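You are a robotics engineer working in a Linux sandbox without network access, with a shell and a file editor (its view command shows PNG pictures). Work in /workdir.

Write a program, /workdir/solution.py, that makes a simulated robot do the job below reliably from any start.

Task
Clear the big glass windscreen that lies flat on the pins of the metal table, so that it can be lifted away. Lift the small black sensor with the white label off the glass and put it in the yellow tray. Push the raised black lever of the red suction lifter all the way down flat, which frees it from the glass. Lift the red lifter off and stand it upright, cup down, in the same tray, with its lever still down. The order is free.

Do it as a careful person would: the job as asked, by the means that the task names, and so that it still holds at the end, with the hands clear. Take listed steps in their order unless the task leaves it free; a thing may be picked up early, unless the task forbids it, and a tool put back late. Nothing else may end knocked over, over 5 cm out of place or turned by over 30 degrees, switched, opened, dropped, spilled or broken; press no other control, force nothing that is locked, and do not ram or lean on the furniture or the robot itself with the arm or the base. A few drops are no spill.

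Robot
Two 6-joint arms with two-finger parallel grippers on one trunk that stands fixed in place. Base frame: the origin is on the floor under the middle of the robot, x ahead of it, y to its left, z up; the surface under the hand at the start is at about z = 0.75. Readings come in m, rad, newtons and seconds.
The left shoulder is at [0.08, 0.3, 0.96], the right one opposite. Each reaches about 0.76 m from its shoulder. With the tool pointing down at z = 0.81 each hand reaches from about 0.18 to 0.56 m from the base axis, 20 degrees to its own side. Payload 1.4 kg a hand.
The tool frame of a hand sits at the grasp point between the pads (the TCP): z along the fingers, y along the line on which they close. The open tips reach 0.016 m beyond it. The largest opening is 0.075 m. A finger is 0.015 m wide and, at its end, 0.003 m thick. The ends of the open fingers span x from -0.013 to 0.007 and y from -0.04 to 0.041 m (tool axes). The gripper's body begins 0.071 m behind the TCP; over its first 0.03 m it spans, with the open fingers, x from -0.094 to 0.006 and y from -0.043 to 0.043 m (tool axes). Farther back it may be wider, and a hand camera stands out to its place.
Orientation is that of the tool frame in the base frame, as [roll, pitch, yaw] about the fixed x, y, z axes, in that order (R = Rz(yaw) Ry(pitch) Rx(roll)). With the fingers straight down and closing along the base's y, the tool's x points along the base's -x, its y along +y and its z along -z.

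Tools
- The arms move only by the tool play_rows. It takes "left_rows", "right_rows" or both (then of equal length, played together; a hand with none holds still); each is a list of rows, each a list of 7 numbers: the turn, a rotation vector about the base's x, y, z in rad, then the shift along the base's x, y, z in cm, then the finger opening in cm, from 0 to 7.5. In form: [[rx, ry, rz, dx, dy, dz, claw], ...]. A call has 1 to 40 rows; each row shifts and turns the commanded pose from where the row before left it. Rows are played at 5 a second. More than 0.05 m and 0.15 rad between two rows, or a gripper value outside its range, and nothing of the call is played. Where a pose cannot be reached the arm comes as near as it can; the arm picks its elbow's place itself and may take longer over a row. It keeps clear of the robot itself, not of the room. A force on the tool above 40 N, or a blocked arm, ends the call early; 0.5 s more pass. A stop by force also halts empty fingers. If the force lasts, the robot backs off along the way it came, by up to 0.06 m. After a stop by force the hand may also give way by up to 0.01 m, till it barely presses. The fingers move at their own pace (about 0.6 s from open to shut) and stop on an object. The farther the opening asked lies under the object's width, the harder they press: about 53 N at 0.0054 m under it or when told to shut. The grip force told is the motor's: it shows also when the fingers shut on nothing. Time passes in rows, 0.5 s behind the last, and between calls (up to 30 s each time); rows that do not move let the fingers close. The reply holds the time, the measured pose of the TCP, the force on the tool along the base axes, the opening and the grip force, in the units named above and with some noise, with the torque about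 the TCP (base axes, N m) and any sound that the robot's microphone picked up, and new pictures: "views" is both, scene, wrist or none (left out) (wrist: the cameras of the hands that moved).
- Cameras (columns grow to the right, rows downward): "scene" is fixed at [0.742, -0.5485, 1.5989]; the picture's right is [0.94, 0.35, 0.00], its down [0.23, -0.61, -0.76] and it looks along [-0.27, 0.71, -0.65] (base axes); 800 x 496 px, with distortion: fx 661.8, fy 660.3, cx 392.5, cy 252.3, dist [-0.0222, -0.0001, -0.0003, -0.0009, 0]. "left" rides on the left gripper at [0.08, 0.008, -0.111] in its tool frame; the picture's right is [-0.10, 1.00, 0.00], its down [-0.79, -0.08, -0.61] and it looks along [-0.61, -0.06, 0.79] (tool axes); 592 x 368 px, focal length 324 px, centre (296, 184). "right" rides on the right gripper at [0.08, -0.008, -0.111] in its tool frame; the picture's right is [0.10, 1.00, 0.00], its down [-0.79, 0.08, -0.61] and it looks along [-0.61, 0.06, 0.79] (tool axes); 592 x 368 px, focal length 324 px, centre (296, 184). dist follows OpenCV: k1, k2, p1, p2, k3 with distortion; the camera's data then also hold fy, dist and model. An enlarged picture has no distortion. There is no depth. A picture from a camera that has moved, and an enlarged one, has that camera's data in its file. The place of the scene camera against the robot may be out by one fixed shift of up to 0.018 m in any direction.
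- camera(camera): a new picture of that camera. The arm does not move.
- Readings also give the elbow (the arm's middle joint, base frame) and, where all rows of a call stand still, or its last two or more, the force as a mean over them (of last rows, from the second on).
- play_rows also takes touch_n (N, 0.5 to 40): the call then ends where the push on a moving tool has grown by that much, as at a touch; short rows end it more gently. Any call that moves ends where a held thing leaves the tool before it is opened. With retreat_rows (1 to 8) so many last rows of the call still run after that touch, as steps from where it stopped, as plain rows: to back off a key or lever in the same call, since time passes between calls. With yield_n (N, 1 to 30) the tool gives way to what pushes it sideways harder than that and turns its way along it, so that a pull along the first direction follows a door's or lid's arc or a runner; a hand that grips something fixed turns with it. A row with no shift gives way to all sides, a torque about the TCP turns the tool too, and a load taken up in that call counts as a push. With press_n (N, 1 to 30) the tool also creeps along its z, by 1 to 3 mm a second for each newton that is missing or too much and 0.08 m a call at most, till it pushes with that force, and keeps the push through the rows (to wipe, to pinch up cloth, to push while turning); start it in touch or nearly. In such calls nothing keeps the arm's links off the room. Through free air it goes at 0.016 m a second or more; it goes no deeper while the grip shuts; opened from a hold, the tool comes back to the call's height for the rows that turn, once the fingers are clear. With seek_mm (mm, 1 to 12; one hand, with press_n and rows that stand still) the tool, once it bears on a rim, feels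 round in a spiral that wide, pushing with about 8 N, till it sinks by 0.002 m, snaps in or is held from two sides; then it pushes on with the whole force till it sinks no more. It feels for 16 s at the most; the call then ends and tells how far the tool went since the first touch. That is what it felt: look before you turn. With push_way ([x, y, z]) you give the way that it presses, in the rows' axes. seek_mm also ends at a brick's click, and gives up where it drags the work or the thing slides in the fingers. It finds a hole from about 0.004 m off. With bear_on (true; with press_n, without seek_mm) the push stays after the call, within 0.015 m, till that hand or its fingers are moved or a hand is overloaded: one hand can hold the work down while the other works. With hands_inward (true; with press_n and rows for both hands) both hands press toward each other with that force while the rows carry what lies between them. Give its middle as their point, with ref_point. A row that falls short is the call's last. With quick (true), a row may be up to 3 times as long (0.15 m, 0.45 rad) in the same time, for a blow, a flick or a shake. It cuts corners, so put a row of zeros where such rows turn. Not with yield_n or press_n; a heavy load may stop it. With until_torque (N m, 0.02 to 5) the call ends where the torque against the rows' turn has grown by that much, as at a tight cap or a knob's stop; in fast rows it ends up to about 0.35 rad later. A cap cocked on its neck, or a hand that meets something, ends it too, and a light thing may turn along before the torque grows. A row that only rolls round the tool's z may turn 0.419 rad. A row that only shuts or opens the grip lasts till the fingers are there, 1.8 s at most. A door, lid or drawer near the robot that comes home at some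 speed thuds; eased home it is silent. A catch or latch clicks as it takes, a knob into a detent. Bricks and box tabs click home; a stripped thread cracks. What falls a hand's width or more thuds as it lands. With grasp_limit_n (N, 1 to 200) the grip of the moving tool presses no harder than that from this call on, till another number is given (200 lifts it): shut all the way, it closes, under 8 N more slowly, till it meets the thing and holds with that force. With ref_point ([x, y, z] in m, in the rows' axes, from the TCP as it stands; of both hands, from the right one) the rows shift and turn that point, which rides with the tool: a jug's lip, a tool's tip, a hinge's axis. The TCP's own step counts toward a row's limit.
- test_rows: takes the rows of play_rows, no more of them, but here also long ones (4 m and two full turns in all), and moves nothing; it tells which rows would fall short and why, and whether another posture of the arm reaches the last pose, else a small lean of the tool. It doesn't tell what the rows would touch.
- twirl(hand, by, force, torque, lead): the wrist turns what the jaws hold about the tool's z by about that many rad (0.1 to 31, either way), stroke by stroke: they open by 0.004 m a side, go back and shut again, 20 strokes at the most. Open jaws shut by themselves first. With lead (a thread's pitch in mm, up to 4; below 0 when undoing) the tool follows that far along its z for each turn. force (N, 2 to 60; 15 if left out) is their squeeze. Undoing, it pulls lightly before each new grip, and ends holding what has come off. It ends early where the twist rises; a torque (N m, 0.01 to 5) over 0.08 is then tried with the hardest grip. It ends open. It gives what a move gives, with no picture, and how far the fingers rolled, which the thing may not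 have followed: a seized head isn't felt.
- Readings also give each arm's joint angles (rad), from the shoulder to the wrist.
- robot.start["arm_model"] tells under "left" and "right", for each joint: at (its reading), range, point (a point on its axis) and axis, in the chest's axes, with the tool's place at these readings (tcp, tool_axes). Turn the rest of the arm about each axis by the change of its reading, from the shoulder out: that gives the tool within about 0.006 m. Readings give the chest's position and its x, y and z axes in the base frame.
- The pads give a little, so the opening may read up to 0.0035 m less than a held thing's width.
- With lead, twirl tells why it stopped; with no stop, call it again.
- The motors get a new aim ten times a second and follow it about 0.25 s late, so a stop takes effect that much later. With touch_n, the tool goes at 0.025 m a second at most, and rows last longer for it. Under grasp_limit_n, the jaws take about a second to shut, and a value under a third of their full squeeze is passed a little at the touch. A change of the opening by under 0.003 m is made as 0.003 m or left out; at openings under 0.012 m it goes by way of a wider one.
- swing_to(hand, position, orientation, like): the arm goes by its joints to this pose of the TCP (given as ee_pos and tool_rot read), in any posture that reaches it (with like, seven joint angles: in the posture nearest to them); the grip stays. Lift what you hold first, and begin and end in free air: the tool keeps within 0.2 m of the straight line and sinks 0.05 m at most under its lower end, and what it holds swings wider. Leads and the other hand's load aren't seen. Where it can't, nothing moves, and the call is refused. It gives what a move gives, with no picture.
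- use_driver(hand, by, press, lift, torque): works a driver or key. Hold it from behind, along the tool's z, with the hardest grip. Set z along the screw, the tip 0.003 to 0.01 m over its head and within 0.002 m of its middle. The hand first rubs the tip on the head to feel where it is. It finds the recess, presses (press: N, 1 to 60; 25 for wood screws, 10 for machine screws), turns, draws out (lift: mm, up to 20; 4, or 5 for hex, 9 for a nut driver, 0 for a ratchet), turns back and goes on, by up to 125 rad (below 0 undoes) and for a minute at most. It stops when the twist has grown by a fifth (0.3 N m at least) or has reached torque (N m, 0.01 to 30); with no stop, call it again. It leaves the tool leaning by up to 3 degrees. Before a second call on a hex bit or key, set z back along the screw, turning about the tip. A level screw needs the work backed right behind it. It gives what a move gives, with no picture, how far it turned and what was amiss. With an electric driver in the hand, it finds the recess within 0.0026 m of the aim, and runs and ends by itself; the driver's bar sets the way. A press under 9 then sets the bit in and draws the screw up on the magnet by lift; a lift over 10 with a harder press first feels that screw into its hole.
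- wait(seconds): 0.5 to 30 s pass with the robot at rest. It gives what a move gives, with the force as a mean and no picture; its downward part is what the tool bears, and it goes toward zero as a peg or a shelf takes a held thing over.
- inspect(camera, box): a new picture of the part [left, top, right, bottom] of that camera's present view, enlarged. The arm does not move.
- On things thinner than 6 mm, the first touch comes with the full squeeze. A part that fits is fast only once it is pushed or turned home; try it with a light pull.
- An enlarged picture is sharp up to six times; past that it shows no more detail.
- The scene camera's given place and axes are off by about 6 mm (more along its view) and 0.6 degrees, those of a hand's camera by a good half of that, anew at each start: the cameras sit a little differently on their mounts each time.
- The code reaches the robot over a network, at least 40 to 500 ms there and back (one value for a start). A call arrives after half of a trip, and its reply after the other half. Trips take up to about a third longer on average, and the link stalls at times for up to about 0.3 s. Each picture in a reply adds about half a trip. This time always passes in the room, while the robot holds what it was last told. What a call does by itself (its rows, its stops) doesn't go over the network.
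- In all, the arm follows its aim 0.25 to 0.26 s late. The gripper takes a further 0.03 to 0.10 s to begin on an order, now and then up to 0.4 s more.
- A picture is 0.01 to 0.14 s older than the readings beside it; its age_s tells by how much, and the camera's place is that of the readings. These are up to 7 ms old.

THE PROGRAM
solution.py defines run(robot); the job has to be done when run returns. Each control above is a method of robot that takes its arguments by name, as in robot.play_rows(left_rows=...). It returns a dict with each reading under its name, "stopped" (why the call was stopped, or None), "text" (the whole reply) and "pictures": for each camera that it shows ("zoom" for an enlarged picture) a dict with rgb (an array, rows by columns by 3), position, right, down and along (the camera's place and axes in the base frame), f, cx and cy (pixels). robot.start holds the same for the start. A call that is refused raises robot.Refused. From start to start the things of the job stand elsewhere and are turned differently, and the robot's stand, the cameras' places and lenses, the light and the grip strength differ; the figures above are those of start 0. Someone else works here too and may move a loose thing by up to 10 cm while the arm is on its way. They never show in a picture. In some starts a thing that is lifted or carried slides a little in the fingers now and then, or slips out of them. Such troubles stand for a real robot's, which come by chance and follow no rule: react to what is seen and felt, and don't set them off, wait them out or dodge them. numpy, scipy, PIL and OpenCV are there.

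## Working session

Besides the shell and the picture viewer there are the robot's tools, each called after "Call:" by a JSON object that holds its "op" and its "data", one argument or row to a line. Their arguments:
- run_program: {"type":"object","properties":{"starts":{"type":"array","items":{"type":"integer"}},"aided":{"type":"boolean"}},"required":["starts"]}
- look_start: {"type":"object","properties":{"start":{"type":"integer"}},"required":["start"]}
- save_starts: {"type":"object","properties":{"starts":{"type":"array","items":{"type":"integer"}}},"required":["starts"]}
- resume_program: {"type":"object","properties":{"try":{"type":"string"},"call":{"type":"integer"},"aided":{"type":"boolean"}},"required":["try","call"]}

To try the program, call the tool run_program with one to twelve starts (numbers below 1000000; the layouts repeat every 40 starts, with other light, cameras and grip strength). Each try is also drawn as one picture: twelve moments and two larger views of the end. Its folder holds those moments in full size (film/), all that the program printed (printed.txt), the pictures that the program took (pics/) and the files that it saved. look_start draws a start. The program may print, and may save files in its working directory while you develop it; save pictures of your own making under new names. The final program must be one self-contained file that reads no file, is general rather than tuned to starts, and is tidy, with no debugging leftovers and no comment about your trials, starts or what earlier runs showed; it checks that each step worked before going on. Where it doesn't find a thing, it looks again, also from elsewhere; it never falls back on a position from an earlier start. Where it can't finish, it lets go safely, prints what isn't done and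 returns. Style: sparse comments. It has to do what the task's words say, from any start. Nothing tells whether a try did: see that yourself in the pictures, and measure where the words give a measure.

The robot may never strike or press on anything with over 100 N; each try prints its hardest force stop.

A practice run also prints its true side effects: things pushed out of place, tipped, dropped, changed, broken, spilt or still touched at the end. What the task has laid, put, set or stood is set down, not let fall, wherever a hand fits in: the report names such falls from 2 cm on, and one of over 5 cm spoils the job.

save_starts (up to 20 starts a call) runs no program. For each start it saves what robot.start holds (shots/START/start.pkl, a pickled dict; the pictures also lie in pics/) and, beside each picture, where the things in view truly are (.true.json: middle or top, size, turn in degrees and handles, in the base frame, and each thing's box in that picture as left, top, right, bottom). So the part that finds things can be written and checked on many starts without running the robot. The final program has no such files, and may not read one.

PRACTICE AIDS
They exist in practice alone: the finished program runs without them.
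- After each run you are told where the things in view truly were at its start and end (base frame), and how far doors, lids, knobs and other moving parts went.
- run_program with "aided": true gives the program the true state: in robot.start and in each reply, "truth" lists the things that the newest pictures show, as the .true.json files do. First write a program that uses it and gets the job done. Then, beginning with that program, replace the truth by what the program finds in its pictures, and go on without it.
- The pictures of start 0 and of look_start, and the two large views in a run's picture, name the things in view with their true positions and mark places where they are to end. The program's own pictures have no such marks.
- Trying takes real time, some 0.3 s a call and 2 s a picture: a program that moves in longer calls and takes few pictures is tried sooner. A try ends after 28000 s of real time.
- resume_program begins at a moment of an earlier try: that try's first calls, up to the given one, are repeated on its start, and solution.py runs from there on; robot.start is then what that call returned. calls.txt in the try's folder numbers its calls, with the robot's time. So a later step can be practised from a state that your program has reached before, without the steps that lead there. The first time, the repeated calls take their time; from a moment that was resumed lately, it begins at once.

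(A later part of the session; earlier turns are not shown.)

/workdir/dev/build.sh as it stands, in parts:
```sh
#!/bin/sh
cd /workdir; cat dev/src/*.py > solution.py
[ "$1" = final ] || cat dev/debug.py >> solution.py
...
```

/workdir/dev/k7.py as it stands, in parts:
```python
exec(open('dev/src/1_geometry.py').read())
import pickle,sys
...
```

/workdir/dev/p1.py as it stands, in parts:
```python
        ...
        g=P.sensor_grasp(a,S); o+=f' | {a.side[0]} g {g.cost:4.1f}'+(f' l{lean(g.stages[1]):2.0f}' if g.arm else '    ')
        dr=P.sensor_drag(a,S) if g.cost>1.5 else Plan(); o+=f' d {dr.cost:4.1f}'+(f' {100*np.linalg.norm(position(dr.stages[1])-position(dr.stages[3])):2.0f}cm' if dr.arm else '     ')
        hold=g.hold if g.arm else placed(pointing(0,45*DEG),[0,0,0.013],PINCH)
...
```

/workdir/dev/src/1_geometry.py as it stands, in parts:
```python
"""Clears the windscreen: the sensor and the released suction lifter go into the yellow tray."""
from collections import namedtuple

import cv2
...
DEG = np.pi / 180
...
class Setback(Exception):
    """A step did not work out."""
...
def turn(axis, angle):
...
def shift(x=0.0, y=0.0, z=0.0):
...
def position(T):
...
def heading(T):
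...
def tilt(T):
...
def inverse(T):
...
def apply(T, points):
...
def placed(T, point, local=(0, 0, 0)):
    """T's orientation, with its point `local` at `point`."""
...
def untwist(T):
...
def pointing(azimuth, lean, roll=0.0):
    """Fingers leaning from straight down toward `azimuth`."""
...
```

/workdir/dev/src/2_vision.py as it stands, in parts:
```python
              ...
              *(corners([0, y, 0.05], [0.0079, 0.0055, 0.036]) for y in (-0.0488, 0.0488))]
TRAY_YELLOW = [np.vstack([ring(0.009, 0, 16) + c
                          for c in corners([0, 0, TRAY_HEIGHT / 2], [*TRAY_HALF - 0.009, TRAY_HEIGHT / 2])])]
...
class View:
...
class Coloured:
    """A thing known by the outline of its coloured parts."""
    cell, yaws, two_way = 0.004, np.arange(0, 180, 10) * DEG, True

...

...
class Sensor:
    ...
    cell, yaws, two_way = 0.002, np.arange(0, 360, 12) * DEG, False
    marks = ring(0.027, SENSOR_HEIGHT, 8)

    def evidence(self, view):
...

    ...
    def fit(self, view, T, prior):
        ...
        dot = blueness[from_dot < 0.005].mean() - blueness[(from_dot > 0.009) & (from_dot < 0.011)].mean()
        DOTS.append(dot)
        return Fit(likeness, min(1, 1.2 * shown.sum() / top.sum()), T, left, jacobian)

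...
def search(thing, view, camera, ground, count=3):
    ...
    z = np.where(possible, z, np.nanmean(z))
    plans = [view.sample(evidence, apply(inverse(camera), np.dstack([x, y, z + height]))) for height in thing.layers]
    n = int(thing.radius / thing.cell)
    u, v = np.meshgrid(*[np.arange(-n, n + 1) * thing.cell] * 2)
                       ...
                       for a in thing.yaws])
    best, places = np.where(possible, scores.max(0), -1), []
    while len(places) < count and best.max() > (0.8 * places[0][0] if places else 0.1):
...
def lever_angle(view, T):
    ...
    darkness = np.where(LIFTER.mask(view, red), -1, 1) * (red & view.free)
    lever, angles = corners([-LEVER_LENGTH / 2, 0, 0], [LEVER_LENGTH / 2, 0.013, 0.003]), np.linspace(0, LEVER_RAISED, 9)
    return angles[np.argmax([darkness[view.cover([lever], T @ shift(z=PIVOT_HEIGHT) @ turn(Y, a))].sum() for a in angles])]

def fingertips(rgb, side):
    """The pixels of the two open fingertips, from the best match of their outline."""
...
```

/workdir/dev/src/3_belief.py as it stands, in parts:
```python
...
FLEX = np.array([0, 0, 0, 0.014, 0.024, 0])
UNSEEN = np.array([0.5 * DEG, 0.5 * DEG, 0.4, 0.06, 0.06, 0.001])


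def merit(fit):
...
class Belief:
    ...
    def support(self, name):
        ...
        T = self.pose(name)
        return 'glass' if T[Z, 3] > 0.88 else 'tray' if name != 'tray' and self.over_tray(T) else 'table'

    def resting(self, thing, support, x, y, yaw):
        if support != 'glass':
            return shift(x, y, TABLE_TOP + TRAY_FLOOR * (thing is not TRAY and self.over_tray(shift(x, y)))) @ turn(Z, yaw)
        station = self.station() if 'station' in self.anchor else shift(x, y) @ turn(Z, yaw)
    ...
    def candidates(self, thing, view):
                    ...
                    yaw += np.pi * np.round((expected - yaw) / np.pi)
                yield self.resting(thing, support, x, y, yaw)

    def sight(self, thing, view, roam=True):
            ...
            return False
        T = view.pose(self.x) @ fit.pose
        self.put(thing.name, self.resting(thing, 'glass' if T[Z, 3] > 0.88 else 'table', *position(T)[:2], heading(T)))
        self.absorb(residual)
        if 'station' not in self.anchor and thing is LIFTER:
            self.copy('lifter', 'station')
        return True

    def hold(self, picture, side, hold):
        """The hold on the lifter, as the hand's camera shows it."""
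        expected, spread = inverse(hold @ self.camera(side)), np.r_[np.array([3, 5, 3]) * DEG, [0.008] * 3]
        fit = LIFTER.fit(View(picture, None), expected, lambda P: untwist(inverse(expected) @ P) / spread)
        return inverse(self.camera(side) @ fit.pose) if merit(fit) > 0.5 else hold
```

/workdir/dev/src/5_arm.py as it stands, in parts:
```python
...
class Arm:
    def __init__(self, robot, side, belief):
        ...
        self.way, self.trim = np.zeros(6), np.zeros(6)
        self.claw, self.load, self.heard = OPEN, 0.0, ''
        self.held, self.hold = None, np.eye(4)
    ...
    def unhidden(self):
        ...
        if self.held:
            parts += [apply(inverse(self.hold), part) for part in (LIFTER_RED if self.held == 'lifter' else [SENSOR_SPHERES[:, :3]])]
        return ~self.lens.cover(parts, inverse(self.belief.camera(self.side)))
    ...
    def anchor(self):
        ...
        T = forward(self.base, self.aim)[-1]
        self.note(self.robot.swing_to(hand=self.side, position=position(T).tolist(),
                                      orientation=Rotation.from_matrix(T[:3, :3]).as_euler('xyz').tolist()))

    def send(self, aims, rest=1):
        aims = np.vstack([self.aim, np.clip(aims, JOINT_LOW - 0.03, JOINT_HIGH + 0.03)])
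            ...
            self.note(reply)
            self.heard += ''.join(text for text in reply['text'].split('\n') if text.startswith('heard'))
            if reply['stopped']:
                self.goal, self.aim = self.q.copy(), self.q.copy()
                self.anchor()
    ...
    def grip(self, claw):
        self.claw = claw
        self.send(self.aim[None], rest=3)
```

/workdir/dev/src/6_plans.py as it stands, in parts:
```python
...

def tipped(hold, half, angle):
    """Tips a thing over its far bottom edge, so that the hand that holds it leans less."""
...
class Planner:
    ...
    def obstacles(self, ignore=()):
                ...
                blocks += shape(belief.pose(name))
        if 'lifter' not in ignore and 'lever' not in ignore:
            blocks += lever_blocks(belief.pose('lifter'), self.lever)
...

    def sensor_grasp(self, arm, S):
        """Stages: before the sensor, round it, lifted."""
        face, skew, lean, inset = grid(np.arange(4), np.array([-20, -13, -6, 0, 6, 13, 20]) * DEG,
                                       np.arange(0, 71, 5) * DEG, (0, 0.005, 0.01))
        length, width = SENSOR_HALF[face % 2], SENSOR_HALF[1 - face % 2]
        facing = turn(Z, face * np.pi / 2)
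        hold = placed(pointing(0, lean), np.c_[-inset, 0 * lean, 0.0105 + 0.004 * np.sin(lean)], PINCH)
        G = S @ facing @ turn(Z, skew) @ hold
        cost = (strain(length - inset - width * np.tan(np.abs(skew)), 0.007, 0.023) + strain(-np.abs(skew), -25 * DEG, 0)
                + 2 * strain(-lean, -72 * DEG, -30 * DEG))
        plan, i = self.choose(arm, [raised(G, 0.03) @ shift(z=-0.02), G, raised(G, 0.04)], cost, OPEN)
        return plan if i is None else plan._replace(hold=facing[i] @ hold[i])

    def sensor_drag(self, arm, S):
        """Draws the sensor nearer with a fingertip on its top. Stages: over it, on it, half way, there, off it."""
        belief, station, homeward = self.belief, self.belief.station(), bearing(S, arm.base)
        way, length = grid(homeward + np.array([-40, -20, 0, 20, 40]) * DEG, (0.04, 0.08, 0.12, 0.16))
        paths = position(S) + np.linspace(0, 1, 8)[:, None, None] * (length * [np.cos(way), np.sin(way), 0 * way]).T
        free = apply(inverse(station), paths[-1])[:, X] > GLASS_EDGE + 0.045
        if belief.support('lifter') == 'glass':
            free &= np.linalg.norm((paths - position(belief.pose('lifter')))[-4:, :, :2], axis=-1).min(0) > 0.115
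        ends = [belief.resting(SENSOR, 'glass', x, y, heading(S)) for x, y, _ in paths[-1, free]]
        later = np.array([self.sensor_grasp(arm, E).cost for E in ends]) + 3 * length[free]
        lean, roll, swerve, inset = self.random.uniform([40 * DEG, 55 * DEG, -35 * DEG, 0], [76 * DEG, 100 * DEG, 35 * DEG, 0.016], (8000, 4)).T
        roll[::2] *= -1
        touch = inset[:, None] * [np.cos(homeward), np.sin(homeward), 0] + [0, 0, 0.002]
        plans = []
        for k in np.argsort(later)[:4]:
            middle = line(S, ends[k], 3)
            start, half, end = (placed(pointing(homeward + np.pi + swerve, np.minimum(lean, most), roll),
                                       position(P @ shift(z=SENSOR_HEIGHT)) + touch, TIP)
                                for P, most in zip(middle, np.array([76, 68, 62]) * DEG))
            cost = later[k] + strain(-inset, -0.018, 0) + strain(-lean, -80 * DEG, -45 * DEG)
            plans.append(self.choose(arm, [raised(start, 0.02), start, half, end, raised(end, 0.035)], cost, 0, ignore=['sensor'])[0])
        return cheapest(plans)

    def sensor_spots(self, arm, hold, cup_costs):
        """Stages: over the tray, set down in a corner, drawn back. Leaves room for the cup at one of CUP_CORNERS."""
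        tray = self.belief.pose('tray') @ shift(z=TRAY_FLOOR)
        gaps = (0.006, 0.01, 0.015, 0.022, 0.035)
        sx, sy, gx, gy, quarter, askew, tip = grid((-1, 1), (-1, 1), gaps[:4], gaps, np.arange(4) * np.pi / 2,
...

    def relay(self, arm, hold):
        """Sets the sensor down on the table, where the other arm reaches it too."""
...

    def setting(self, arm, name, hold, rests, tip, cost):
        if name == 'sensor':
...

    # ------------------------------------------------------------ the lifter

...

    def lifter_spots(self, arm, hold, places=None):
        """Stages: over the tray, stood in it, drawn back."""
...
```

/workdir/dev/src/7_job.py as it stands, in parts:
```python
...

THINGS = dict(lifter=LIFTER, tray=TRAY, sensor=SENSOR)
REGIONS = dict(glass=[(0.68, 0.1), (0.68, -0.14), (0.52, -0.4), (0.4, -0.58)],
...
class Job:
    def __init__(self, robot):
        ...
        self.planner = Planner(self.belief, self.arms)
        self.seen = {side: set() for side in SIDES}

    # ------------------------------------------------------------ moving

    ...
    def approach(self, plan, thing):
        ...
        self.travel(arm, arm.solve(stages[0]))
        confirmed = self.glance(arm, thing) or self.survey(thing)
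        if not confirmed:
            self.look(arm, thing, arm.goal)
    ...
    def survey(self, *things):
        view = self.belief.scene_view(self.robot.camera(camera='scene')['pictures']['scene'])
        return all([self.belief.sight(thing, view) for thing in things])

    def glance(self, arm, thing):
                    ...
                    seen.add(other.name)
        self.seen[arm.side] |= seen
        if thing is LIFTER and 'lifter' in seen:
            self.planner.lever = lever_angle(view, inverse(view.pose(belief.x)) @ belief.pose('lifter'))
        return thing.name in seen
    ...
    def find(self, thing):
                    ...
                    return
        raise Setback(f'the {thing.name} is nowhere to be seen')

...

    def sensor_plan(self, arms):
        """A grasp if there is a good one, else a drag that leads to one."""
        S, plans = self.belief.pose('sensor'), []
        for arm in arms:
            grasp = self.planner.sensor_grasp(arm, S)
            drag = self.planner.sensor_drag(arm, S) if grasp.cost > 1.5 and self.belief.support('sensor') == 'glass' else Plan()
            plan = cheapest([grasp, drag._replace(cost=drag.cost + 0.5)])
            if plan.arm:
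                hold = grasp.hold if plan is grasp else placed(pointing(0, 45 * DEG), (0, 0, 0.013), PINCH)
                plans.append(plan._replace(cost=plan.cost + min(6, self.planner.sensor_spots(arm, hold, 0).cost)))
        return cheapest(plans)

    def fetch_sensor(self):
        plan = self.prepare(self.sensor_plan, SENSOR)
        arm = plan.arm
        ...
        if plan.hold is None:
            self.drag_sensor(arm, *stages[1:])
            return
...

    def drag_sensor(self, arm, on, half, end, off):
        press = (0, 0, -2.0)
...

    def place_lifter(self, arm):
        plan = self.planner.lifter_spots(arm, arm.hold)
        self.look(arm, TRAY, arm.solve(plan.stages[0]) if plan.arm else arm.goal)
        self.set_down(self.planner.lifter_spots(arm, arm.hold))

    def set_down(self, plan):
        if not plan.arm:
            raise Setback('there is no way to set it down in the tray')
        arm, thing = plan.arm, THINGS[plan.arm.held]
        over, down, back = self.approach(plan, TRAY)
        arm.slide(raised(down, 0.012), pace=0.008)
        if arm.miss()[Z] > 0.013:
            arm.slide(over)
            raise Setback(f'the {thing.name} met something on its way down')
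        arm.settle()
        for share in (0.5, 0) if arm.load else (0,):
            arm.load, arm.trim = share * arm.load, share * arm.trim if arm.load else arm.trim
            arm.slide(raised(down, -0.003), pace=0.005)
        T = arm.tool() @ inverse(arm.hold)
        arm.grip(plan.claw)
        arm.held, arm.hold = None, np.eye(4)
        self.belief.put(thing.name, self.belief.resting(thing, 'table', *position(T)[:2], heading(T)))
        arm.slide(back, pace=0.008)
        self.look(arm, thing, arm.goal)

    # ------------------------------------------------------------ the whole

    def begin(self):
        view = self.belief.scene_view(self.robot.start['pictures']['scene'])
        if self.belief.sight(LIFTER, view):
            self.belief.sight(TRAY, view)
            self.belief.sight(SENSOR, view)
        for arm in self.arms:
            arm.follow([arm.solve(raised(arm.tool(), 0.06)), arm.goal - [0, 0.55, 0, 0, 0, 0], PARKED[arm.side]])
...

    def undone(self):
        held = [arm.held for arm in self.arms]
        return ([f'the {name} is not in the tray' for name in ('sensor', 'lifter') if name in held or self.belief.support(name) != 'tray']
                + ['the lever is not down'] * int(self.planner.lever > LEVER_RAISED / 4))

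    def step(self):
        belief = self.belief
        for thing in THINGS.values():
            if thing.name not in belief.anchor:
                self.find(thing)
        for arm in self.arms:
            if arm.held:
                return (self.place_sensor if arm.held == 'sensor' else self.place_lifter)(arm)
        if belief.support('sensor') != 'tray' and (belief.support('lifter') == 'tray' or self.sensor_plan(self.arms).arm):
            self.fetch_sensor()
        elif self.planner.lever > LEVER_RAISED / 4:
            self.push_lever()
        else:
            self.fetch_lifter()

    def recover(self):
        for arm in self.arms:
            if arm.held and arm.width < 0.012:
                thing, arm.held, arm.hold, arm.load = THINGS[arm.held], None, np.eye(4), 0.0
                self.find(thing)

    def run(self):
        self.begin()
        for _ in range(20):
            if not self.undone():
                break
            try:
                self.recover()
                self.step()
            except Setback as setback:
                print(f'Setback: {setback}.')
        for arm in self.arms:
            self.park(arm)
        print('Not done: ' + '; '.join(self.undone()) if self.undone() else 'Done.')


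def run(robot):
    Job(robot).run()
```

View /tmp/p.png

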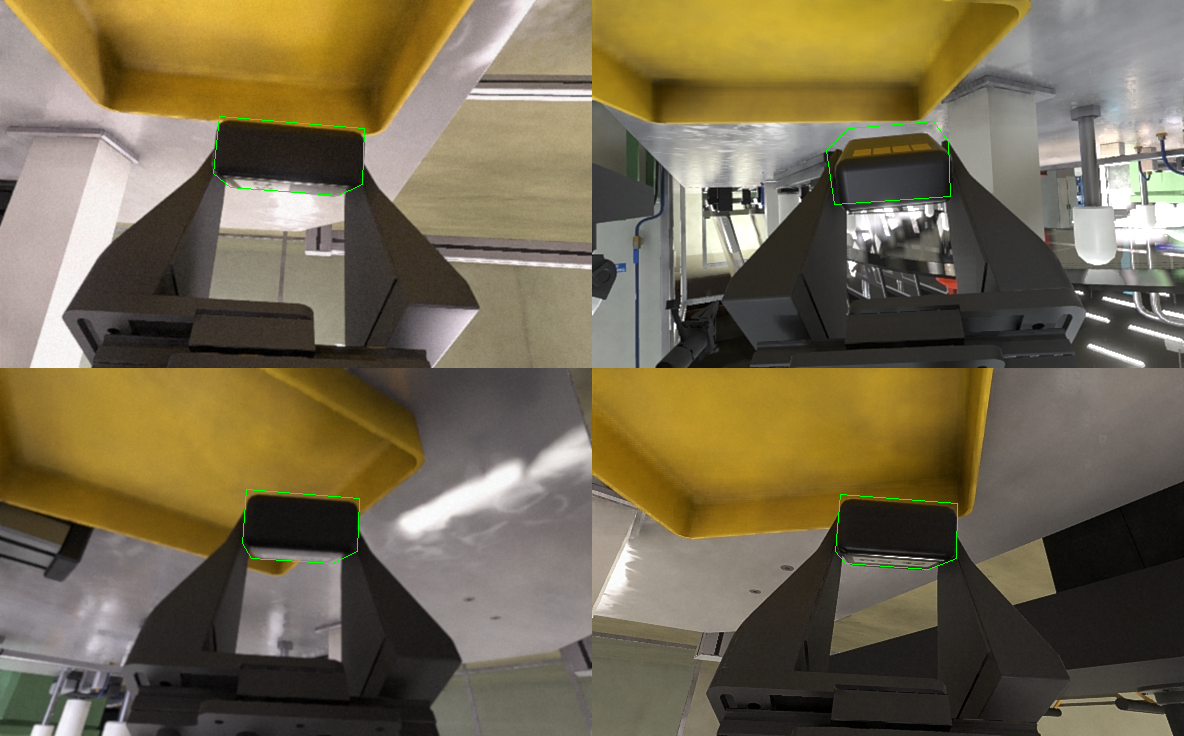

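```bash
cd /workdir; cp -r dev/src dev/src_v1; python3 - <<'E'
def edit(p, *pairs):
    p='dev/src/'+p; s=open(p).read()
    for a,b in pairs:
        if isinstance(a,tuple):
            i=s.index(a[0]); j=s.index(a[1],i) if a[1] else len(s); s=s[:i]+b+s[j:]
        else:
            assert s.count(a)==1,(p,a,s.count(a)); s=s.replace(a,b)
    open(p,'w').write(s)
open('dev/ed.py','w').write('''def edit(p, *pairs):
    p='/workdir/dev/src/'+p; s=open(p).read()
    for a,b in pairs:
        if isinstance(a,tuple):
            i=s.index(a[0]); j=s.index(a[1],i) if a[1] else len(s); s=s[:i]+b+s[j:]
        else:
            assert s.count(a)==1,(p,a,s.count(a)); s=s.replace(a,b)
    open(p,'w').write(s)
''')
edit('2_vision.py',
("        DOTS.append(dot)\n        return Fit(likeness, min","        return Fit(min((likeness - 0.75) / 0.22, dot / 0.08), min"),
("DOTS=[]\n",""),
("cell, yaws, two_way = 0.004, np.arange(0, 180, 10) * DEG, True","cell, yaws, two_way, lookalikes = 0.004, np.arange(0, 180, 10) * DEG, True, [np.eye(4)]"),
("    marks = ring(0.027, SENSOR_HEIGHT, 8)\n","    marks, lookalikes = ring(0.027, SENSOR_HEIGHT, 8), [np.eye(4), shift(y=2 * LABEL_Y) @ turn(Z, np.pi)]\n"),
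("""    plans = [view.sample(evidence, apply(inverse(camera), np.dstack([x, y, z + height]))) for height in thing.layers]
""","""    layers = [apply(inverse(camera), np.dstack([x, y, z + height])) for height in thing.layers]
    plans = [view.sample(evidence, layer) for layer in layers]
    shown = blur(view.sample(view.free.astype(np.float32), layers[0]), thing.radius / thing.cell / 3)
"""),
("np.where(possible, scores.max(0), -1)","np.where(possible, scores.max(0) * np.sqrt(shown), -1)"),
("""TRAY_YELLOW =""","""LEVER = corners([-LEVER_LENGTH / 2, 0, 0], [LEVER_LENGTH / 2, 0.013, 0.003])
BODIES = dict(lifter=[*LIFTER_RED, np.vstack([ring(CUP_RADIUS + 0.002, z) for z in (0, 0.005)]),
                      LEVER * [1.15, 1.2, 2.5] + [0.007, 0, PIVOT_HEIGHT]],
              sensor=[corners([0, 0, SENSOR_HEIGHT / 2], [*SENSOR_HALF, SENSOR_HEIGHT / 2])])
TRAY_YELLOW ="""),
(("    lever, angles = corners(","def fingertips"),"""    angles = np.linspace(0, LEVER_RAISED, 9)
    return angles[np.argmax([darkness[view.cover([LEVER], T @ shift(z=PIVOT_HEIGHT) @ turn(Y, a))].sum() for a in angles])]


"""))
edit('3_belief.py',
("                yield self.resting(thing, support, x, y, yaw)","                yield from (self.resting(thing, support, x, y, yaw) @ other for other in thing.lookalikes)"),
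("""        return 'glass' if T[Z, 3] > 0.88 else 'tray' if name != 'tray' and self.over_tray(T) else 'table'
""","""        return 'glass' if T[Z, 3] > 0.88 else 'tray' if name != 'tray' and self.over_tray(T) else 'table'

    def stowed(self, name):
        return self.support(name) == 'tray' and tilt(self.pose(name)) < ASKEW
"""),
("UNSEEN = np.array([0.5 * DEG, 0.5 * DEG, 0.4, 0.06, 0.06, 0.001])\n","UNSEEN = np.array([0.5 * DEG, 0.5 * DEG, 0.4, 0.06, 0.06, 0.001])\nASKEW, ADRIFT = 7 * DEG, np.array([0.3, 0.3, 0.4, 0.06, 0.06, 0.03])\n"),
(("        T = view.pose(self.x) @ fit.pose\n",None),'''        T = view.pose(self.x) @ fit.pose
        rest = self.resting(thing, 'glass' if T[Z, 3] > 0.88 else 'table', *position(T)[:2], heading(T))
        contents = {name: inverse(self.pose('tray')) @ self.pose(name) for name in BODIES
                    if thing is TRAY and self.support(name) == 'tray'}
        self.put(thing.name, *((rest, UNSEEN) if tilt(inverse(rest) @ T) < ASKEW else (T, ADRIFT)))
        self.absorb(residual)
        for name, relative in contents.items():
            self.put(name, self.pose('tray') @ relative)
        if 'station' not in self.anchor and thing is LIFTER:
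            self.copy('lifter', 'station')
        return True

    def hold(self, picture, side, hold):
        """The hold on the lifter, as the hand's camera shows it."""
        view, spread, fits = View(picture, None), np.r_[np.array([3, 8, 3]) * DEG, 0.008, 0.012, 0.008], []
        for slid in (0, -0.015, 0.015, -0.03, 0.03):
            expected = inverse(shift(y=slid) @ hold @ self.camera(side))
            fits.append(LIFTER.fit(view, expected, lambda P: untwist(inverse(expected) @ P) / spread))
            if merit(fits[-1]) > 0.9:
                break
        best = max(fits, key=merit)
        return inverse(self.camera(side) @ best.pose) if merit(best) > 0.5 else hold
'''))
edit('5_arm.py',
("self.claw, self.load, self.heard = OPEN, 0.0, ''","self.claw, self.load = OPEN, 0.0"),
("            self.heard += ''.join(text for text in reply['text'].split('\\n') if text.startswith('heard'))\n",""),
("for part in (LIFTER_RED if self.held == 'lifter' else [SENSOR_SPHERES[:, :3]])]","for part in BODIES[self.held]]"),
(("        self.note(self.robot.swing_to(","    def send"),"""        with suppress(self.robot.Refused):
            self.note(self.robot.swing_to(hand=self.side, position=position(T).tolist(),
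                                          orientation=Rotation.from_matrix(T[:3, :3]).as_euler('xyz').tolist()))

"""),
("""        self.send(self.aim[None], rest=3)""","""        self.send(self.aim[None], rest=3)

    def forget_cargo(self):
        self.held, self.hold, self.load = None, np.eye(4), 0.0"""))
edit('1_geometry.py',("from collections import namedtuple\n","from collections import Counter, namedtuple\nfrom contextlib import suppress\n"))
edit('6_plans.py',
(("    def sensor_grasp","    def sensor_spots"),'''    def sensor_grasp(self, arm, S):
        """Stages: before the sensor, round it, lifted."""
        face, skew, lean, inset = grid(np.arange(4), np.array([-20, -13, -6, 0, 6, 13, 20]) * DEG,
                                       np.arange(0, 71, 5) * DEG, (0, 0.005, 0.01))
        length, width = SENSOR_HALF[face % 2], SENSOR_HALF[1 - face % 2]
        facing = turn(Z, face * np.pi / 2)
        hold = placed(pointing(0, lean), np.c_[-inset, 0 * lean, 0.0105 + 0.004 * np.sin(lean)], PINCH)
        G = S @ facing @ turn(Z, skew) @ hold
        cost = (strain(length - inset - width * np.tan(np.abs(skew)), 0.007, 0.023) + strain(-np.abs(skew), -25 * DEG, 0)
                + 2 * strain(-lean, -72 * DEG, -30 * DEG))
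        plan, i = self.choose(arm, [raised(G, 0.03) @ shift(z=-0.02), G, raised(G, 0.04)], cost, OPEN)
        return plan if i is None else plan._replace(hold=facing[i] @ hold[i])

    def sensor_drag(self, arm, S):
        """Draws the sensor into reach with a finger on its top, hooked over the far edge if the arm gets that far.
        Stages: over it, on it, half way, there."""
        belief, station, homeward = self.belief, self.belief.station(), bearing(S, arm.base)
        way, length = grid(homeward + np.array([-30, -15, 0, 15, 30]) * DEG, (0.04, 0.07, 0.1, 0.13, 0.16))
        paths = position(S) + np.linspace(0, 1, 8)[:, None, None] * (length * [np.cos(way), np.sin(way), 0 * way]).T
        free = apply(inverse(station), paths[-1])[:, X] > GLASS_EDGE + 0.045
        if belief.support('lifter') == 'glass':
            free &= np.linalg.norm((paths - position(belief.pose('lifter')))[-4:, :, :2], axis=-1).min(0) > 0.115
        ends = [belief.resting(SENSOR, 'glass', x, y, heading(S)) for x, y, _ in paths[-1, free]]
        later = np.array([self.sensor_grasp(arm, E).cost for E in ends]) + 3 * length[free] + np.abs(way[free] - homeward)
        lean, roll, swerve, out = self.random.uniform([45 * DEG, 55 * DEG, -25 * DEG, -0.016],
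                                                      [76 * DEG, 100 * DEG, 25 * DEG, 0.048], (12000, 4)).T
        roll[::2] *= -1
        azimuth = homeward + np.pi + swerve
        over = out - sensor_reach(azimuth - heading(S))
        touch = np.c_[out * np.cos(azimuth), out * np.sin(azimuth), 0.002 - np.maximum(over, 0) * np.tan(80 * DEG - lean)]
        cost = (strain(-over, -0.014, -0.012) + 1.5 * (over < 0.008) + strain(out, -0.018, 0.01)
                + strain(-lean, -80 * DEG, -50 * DEG))
        plans = []
        for k in np.argsort(later)[:4]:
            stages = [placed(pointing(azimuth, np.minimum(lean, most), roll), position(P @ shift(z=SENSOR_HEIGHT)) + touch, TIP)
                      for P, most in zip(line(S, ends[k], 3), np.array([76, 68, 62]) * DEG)]
            plans.append(self.choose(arm, [raised(stages[0], 0.025), *stages], cost + later[k], 0, ignore=['sensor'])[0])
        return cheapest(plans)

'''),
("def tipped(hold",'''def sensor_reach(azimuth):
    """From the sensor's middle to its edge."""
    return 1 / np.maximum(np.abs(np.cos(azimuth)) / SENSOR_HALF[X], np.abs(np.sin(azimuth)) / SENSOR_HALF[Y])


def tipped(hold'''),
(("    def relay","    def setting"),'''    def tray_middle(self, arm):
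        yaw, tip = grid(np.arange(0, 360, 10) * DEG, np.array([0, 12, 22, 32]) * DEG)
        S = self.belief.pose('tray') @ shift(z=TRAY_FLOOR) @ turn(Z, yaw)
        return self.setting(arm, 'sensor', arm.hold, S, tip, strain(-tip, -35 * DEG, 0))

    def table_spots(self, arm):
        """Sets the cargo down on the free table, if possible where the other arm reaches it too."""
        other = next(idle for idle in self.arms if idle is not arm)
        most, room = (30 * DEG, 0.06) if arm.held == 'sensor' else (16 * DEG, 0.09)
        x, y, yaw, tip = grid(np.arange(0.23, 0.55, 0.03), np.arange(-0.32, 0.33, 0.04), np.arange(0, 360, 20) * DEG, (0, most / 2, most))
        S = shift(x, y, TABLE_TOP) @ turn(Z, yaw)
        on_table = np.isfinite(self.belief.ground('table', x - room, y) + self.belief.ground('table', x, y))
        cost = (np.where(on_table, 0, np.inf) + strain(-tip, -1.2 * most, 0)
                + 5 * np.maximum(0, np.linalg.norm(position(S) - position(other.base), axis=1) - 0.4))
        if 'tray' in self.belief.anchor:
            tray = block(self.belief.pose('tray'), (-TRAY_HALF[X], TRAY_HALF[X]), (-TRAY_HALF[Y], TRAY_HALF[Y]), (-1, 1))
            cost += strain(distances([tray], position(S)), room, room + 0.04)
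        return self.setting(arm, arm.held, arm.hold, S, tip, cost)

'''))
edit('7_job.py',
("        self.seen = {side: set() for side in SIDES}\n","        self.seen = {side: set() for side in SIDES}\n        self.setbacks, self.slip, self.fumbled = Counter(), 1.0, False\n"),
("""            self.survey(thing)
        self.find(thing)""","""            if self.survey(thing) and arm.held:
                return
        self.find(thing)"""),
("""        raise Setback(f'the {thing.name} is nowhere to be seen')""","""        self.setbacks[thing.name] += 3
        raise Setback(f'the {thing.name} is nowhere to be seen')"""),
(("    def sensor_plan","    def fetch_sensor"),'''    def sensor_plan(self, arms):
        """A grasp if there is a fair one, else a drag that leads to one."""
        S, plans = self.belief.pose('sensor'), []
        for arm in arms:
            plan = self.planner.sensor_grasp(arm, S)
            if plan.cost > 3 and self.belief.support('sensor') == 'glass':
                drag = self.planner.sensor_drag(arm, S)
                plan = cheapest([plan, drag._replace(cost=drag.cost + 1)])
            if plan.arm:
                hold = placed(pointing(0, 45 * DEG), (0, 0, 0.013), PINCH) if plan.hold is None else plan.hold
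                plans.append(plan._replace(cost=plan.cost + min(3.5, self.planner.sensor_spots(arm, hold, 0).cost)))
        return cheapest(plans)

'''),
("self.drag_sensor(arm, *stages[1:])","self.drag_sensor(arm, stages[1:])"),
(("    def drag_sensor","    # ------------------------------------------------------------ the lifter"),'''    def drag_sensor(self, arm, stages):
        """Goes only so far that the finger, slipping as it did last time, stays on the sensor's top."""
        S, path = self.belief.pose('sensor'), np.vstack([line(*stages[:2]), line(*stages[1:])[1:]])
        tips = position(path @ shift(*TIP))
        way = (tips[-1] - tips[0]) * [1, 1, 0] / np.linalg.norm((tips[-1] - tips[0])[:2])
        room = (position(S) - tips[0]) @ way + SENSOR_HALF[X] - 0.004
        last = max(2, np.flatnonzero((tips - tips[0]) @ way * self.slip < room)[-1])
        stroke = (tips[last] - tips[0]) @ way
        arm.slide(path[0], pace=0.005)
        arm.slide(path[0], force=(0, 0, -DRAG_PRESS))
        arm.slide(*path[1:last + 1], pace=0.006, force=DRAG_PRESS * (0.7 * way - [0, 0, 1]))
        arm.slide(path[last])
        arm.slide(raised(path[last], 0.03))
        self.belief.put('sensor', self.belief.resting(SENSOR, 'glass', *(position(S) + stroke * way)[:2], heading(S)))
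        self.look(arm, SENSOR, arm.goal)
        self.slip = np.clip(1.2 - (position(self.belief.pose('sensor')) - position(S)) @ way / stroke, 0.2, 1)

    def place_sensor(self, arm):
        """After a fumble the hold is in doubt: the sensor goes down where there is room, to be taken anew."""
        if self.fumbled:
            plan = cheapest([self.planner.tray_middle(arm), self.planner.table_spots(arm)])
        else:
            plan = self.planner.sensor_spots(arm, arm.hold, self.cup_costs())
        self.set_down(plan if plan.cost < 7 else self.fallback(arm, plan))

    def fallback(self, arm, plan):
        table = self.planner.table_spots(arm)
        return cheapest([plan, table._replace(cost=table.cost + 5)])

    def sensor_in_way(self):
        """Whether the sensor lies so that the lifter can't be stood beside it."""
        return not self.belief.stowed('lifter') and self.planner.cup_places()[1].max() < 0.006

'''),
(("    def place_lifter","    # ------------------------------------------------------------ the whole"),'''    def place_lifter(self, arm):
        plan = self.planner.lifter_spots(arm, arm.hold)
        self.set_down(plan if plan.arm else self.planner.table_spots(arm))

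    def set_down(self, plan):
        if not plan.arm:
            raise Setback('there is no way to set it down')
        arm, thing = plan.arm, THINGS[plan.arm.held]
        over, down, back = self.approach(plan, TRAY)
        arm.slide(raised(down, 0.012), pace=0.008)
        if arm.miss()[Z] < 0.012:
            arm.settle()
            arm.slide(raised(down, -0.003), pace=0.005)
        if position(arm.tool())[Z] - position(down)[Z] > (0.02 if thing is SENSOR else 0.014):
            self.fumbled = True
            arm.slide(over)
            raise Setback(f'the {thing.name} met something on its way down')
        self.release(arm, plan.claw)
        arm.slide(back, pace=0.008)
        self.look(arm, thing, arm.goal)

    def release(self, arm, claw):
        thing = THINGS[arm.held]
        for share in (0.5, 0) if arm.load else ():
            arm.load, arm.trim = share * arm.load, share * arm.trim
            arm.follow([arm.goal])
        T = arm.tool() @ inverse(arm.hold)
        arm.grip(claw)
        arm.forget_cargo()
        self.fumbled = False
        self.belief.put(thing.name, self.belief.resting(thing, 'table', *position(T)[:2], heading(T)))

'''),
(("    def undone","def run(robot)"),'''    def undone(self):
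        """What is left to do, by the thing that it concerns."""
        chores, held = {}, [arm.held for arm in self.arms]
        for name in ('sensor', 'lifter'):
            if name in held or not self.belief.stowed(name):
                chores[name] = f'the {name} does not stand in the tray'
        if 'sensor' not in chores and self.sensor_in_way():
            chores['sensor'] = 'the sensor leaves no room for the lifter'
        if self.planner.lever > LEVER_RAISED / 4:
            chores['lifter'] = chores.get('lifter', 'the lifter is in the tray') + ' and its lever is not down'
        return chores

    def step(self, name):
        for thing in (LIFTER, TRAY, THINGS[name]):
            if thing.name not in self.belief.anchor or thing.name in self.lost:
                self.find(thing)
        arm = next((arm for arm in self.arms if arm.held), None)
        if arm:
            (self.place_sensor if arm.held == 'sensor' else self.place_lifter)(arm)
        elif name == 'sensor' and (self.belief.stowed('lifter') or self.sensor_plan(self.arms).cost < 12):
            self.fetch_sensor()
        elif self.planner.lever > LEVER_RAISED / 4:
            self.push_lever()
        else:
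            self.fetch_lifter()

    def check_cargo(self):
        for arm in self.arms:
            if arm.held and arm.width < 0.012:
                print(f'The {arm.held} slipped out of the fingers.')
                T = arm.tool() @ inverse(arm.hold)
                support = 'glass' if np.isfinite(self.belief.ground('glass', *position(T)[:2])) else 'table'
                self.belief.put(arm.held, self.belief.resting(THINGS[arm.held], support, *position(T)[:2], heading(T)))
                self.lost.add(arm.held)
                arm.forget_cargo()

    def finish(self):
        """Sets down what is still held and takes the hands away."""
        for arm in self.arms:
            with suppress(Setback):
                if arm.held:
                    self.set_down(self.planner.table_spots(arm))
            with suppress(Setback):
                self.park(arm)

    def run(self):
        with suppress(Setback):
            self.begin()
        for _ in range(40):
            chores = [name for name in self.undone() if self.setbacks[name] + self.setbacks['tray'] < 10]
            if not chores:
                self.finish()
                self.survey(TRAY, SENSOR, LIFTER)
                chores = [name for name in self.undone() if self.setbacks[name] + self.setbacks['tray'] < 10]
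            if not chores:
                break
            name = next((arm.held for arm in self.arms if arm.held), min(chores, key=lambda name: self.setbacks[name] // 5))
            try:
                self.step(name)
            except (Setback, self.robot.Refused) as setback:
                print(f'Setback: {setback}.')
                self.setbacks[name] += 1
                self.check_cargo()
        self.finish()
        print('Not done: ' + '; '.join(self.undone().values()) if self.undone() else 'Done.')


'''),
("self.setbacks, self.slip, self.fumbled = Counter(), 1.0, False","self.setbacks, self.lost, self.slip, self.fumbled = Counter(), set(), 1.0, False"),
("""        return all([self.belief.sight(thing, view) for thing in things])""","""        held = [arm.held for arm in self.arms]
        seen = {thing.name for thing in things if thing.name not in held and self.belief.sight(thing, view)}
        self.lost -= seen
        return len(seen) == len(things)"""),
("        self.seen[arm.side] |= seen\n","        self.seen[arm.side] |= seen\n        self.lost -= seen\n"),
("            if name in held or not self.belief.stowed(name):","            if name in held or name in self.lost or not self.belief.stowed(name):"),
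("THINGS = dict(","DRAG_PRESS = 3.5\nTHINGS = dict("),
)
edit('6_plans.py',
(("    def lifter_spots",None),'''    def cup_places(self):
        """Places in the tray, and the room that the cup has round it there."""
        belief = self.belief
        places = np.transpose(grid(np.arange(-11, 12) * 0.003, np.arange(-4, 5) * 0.003))
        room = (TRAY_HALF - TRAY_WALL - np.abs(places)).min(1)
        middles = apply(belief.pose('tray'), np.c_[places, 0 * room + TRAY_FLOOR])
        return places, np.minimum(room, distances(sensor_blocks(belief.pose('sensor')), middles)) - CUP_RADIUS

    def lifter_spots(self, arm, hold, places=CUP_CORNERS):
        """Stages: over the tray, stood in it, drawn back."""
        room = (TRAY_HALF - TRAY_WALL - np.abs(places)).min(1) - CUP_RADIUS
        if self.belief.support('sensor') == 'tray' and places is CUP_CORNERS:
            places, room = self.cup_places()
        k, yaw, tip = grid(np.argsort(-room)[:24], np.arange(0, 360, 8) * DEG, np.array([0, 8, 16]) * DEG)
        cost = 4 * strain(room[k], 0.003, 0.017) + 1.5 * strain(-tip, -18 * DEG, 0)
        rests = self.belief.pose('tray') @ shift(*places[k].T, TRAY_FLOOR) @ turn(Z, yaw)
        return self.setting(arm, 'lifter', hold, rests, tip, cost)
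'''),
("""        if 'lifter' not in ignore and 'lever' not in ignore:""","""        if 'lifter' not in ignore and 'lever' not in ignore:"""),
)
E
dev/build.sh; grep -n "drag_sensor\|place_lifter" dev/debug.py | cut -c1-80; export OMP_NUM_THREADS=1; sed -i 's/if g.cost>1.5/if g.cost>3/' dev/p1.py; time python3 dev/p1.py 0 1 2 6 10 13 16 19 27 34 39
```

```text
1608 solution.py
74:for _n in ('fetch_sensor', 'drag_sensor', 'place_sensor', 'push_lever', 'fetc
 0 | l g  inf     d  inf      p  1.3 l23 | r g  inf     d  6.9 10cm p  1.3 l23 | lever  0.1 bar n3 l  1.1 l71 p  0.7 l70 2+0s
 1 | l g  2.0 l66 d  inf      p  1.6 l43 | r g  2.5 l71 d  inf      p  2.5 l38 | lever  0.0 bar n11 l  0.4 l71 p  0.7 l70 1+1s
 2 | l g  inf     d  6.2 16cm p  1.4 l33 | r g  inf     d  1.5 13cm p  1.4 l33 | lever  0.0 bar n18 l  0.4 l71 p  1.0 l70 3+1s
 6 | l g  inf     d  6.3 16cm p  1.4 l33 | r g  inf     d  1.9 10cm p  inf     | lever  0.0 bar n11 l  0.4 l71 p  1.0 l62 3+1s
10 | l g  inf     d  inf      p  1.3 l23 | r g  inf     d  4.7 13cm p  1.3 l23 | lever  0.0 bar n7 l  0.6 l72 p  0.8 l70 4+0s
13 | l g  inf     d  4.5 16cm p  1.3 l23 | r g  inf     d  inf      p  inf     | lever  0.0 bar n10 l  0.6 l71 p  0.8 l70 5+1s
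16 | l g  inf     d  4.4 10cm p  1.3 l23 | r g  inf     d  5.0 10cm p  1.3 l23 | lever  0.0 bar n7 l  0.5 l71 p  0.7 l70 6+0s
19 | l g  inf     d  inf      p  1.3 l23 | r g  inf     d  2.5 16cm p  1.3 l23 | lever  0.0 bar n11 r  0.7 l70 p  0.7 l70 2+1s
27 | l g  inf     d  inf      p  1.4 l33 | r g  inf     d  7.1 13cm p  1.3 l23 | lever  0.0 bar n7 l  0.5 l71 p  0.8 l70 2+0s
34 | l g  inf     d  inf      p  1.4 l33 | r g  inf     d  inf      p  1.4 l33 | lever  0.0 bar n7 l  0.5 l71 p  0.7 l70 2+0s
39 | l g  inf     d  inf      p  1.3 l23 | r g  inf     d  4.5 16cm p  1.3 l23 | lever  0.0 bar n7 l  0.6 l72 p  1.0 l62 4+0s
real	0m39.873s
user	0m38.123s
sys	0m1.181s
```

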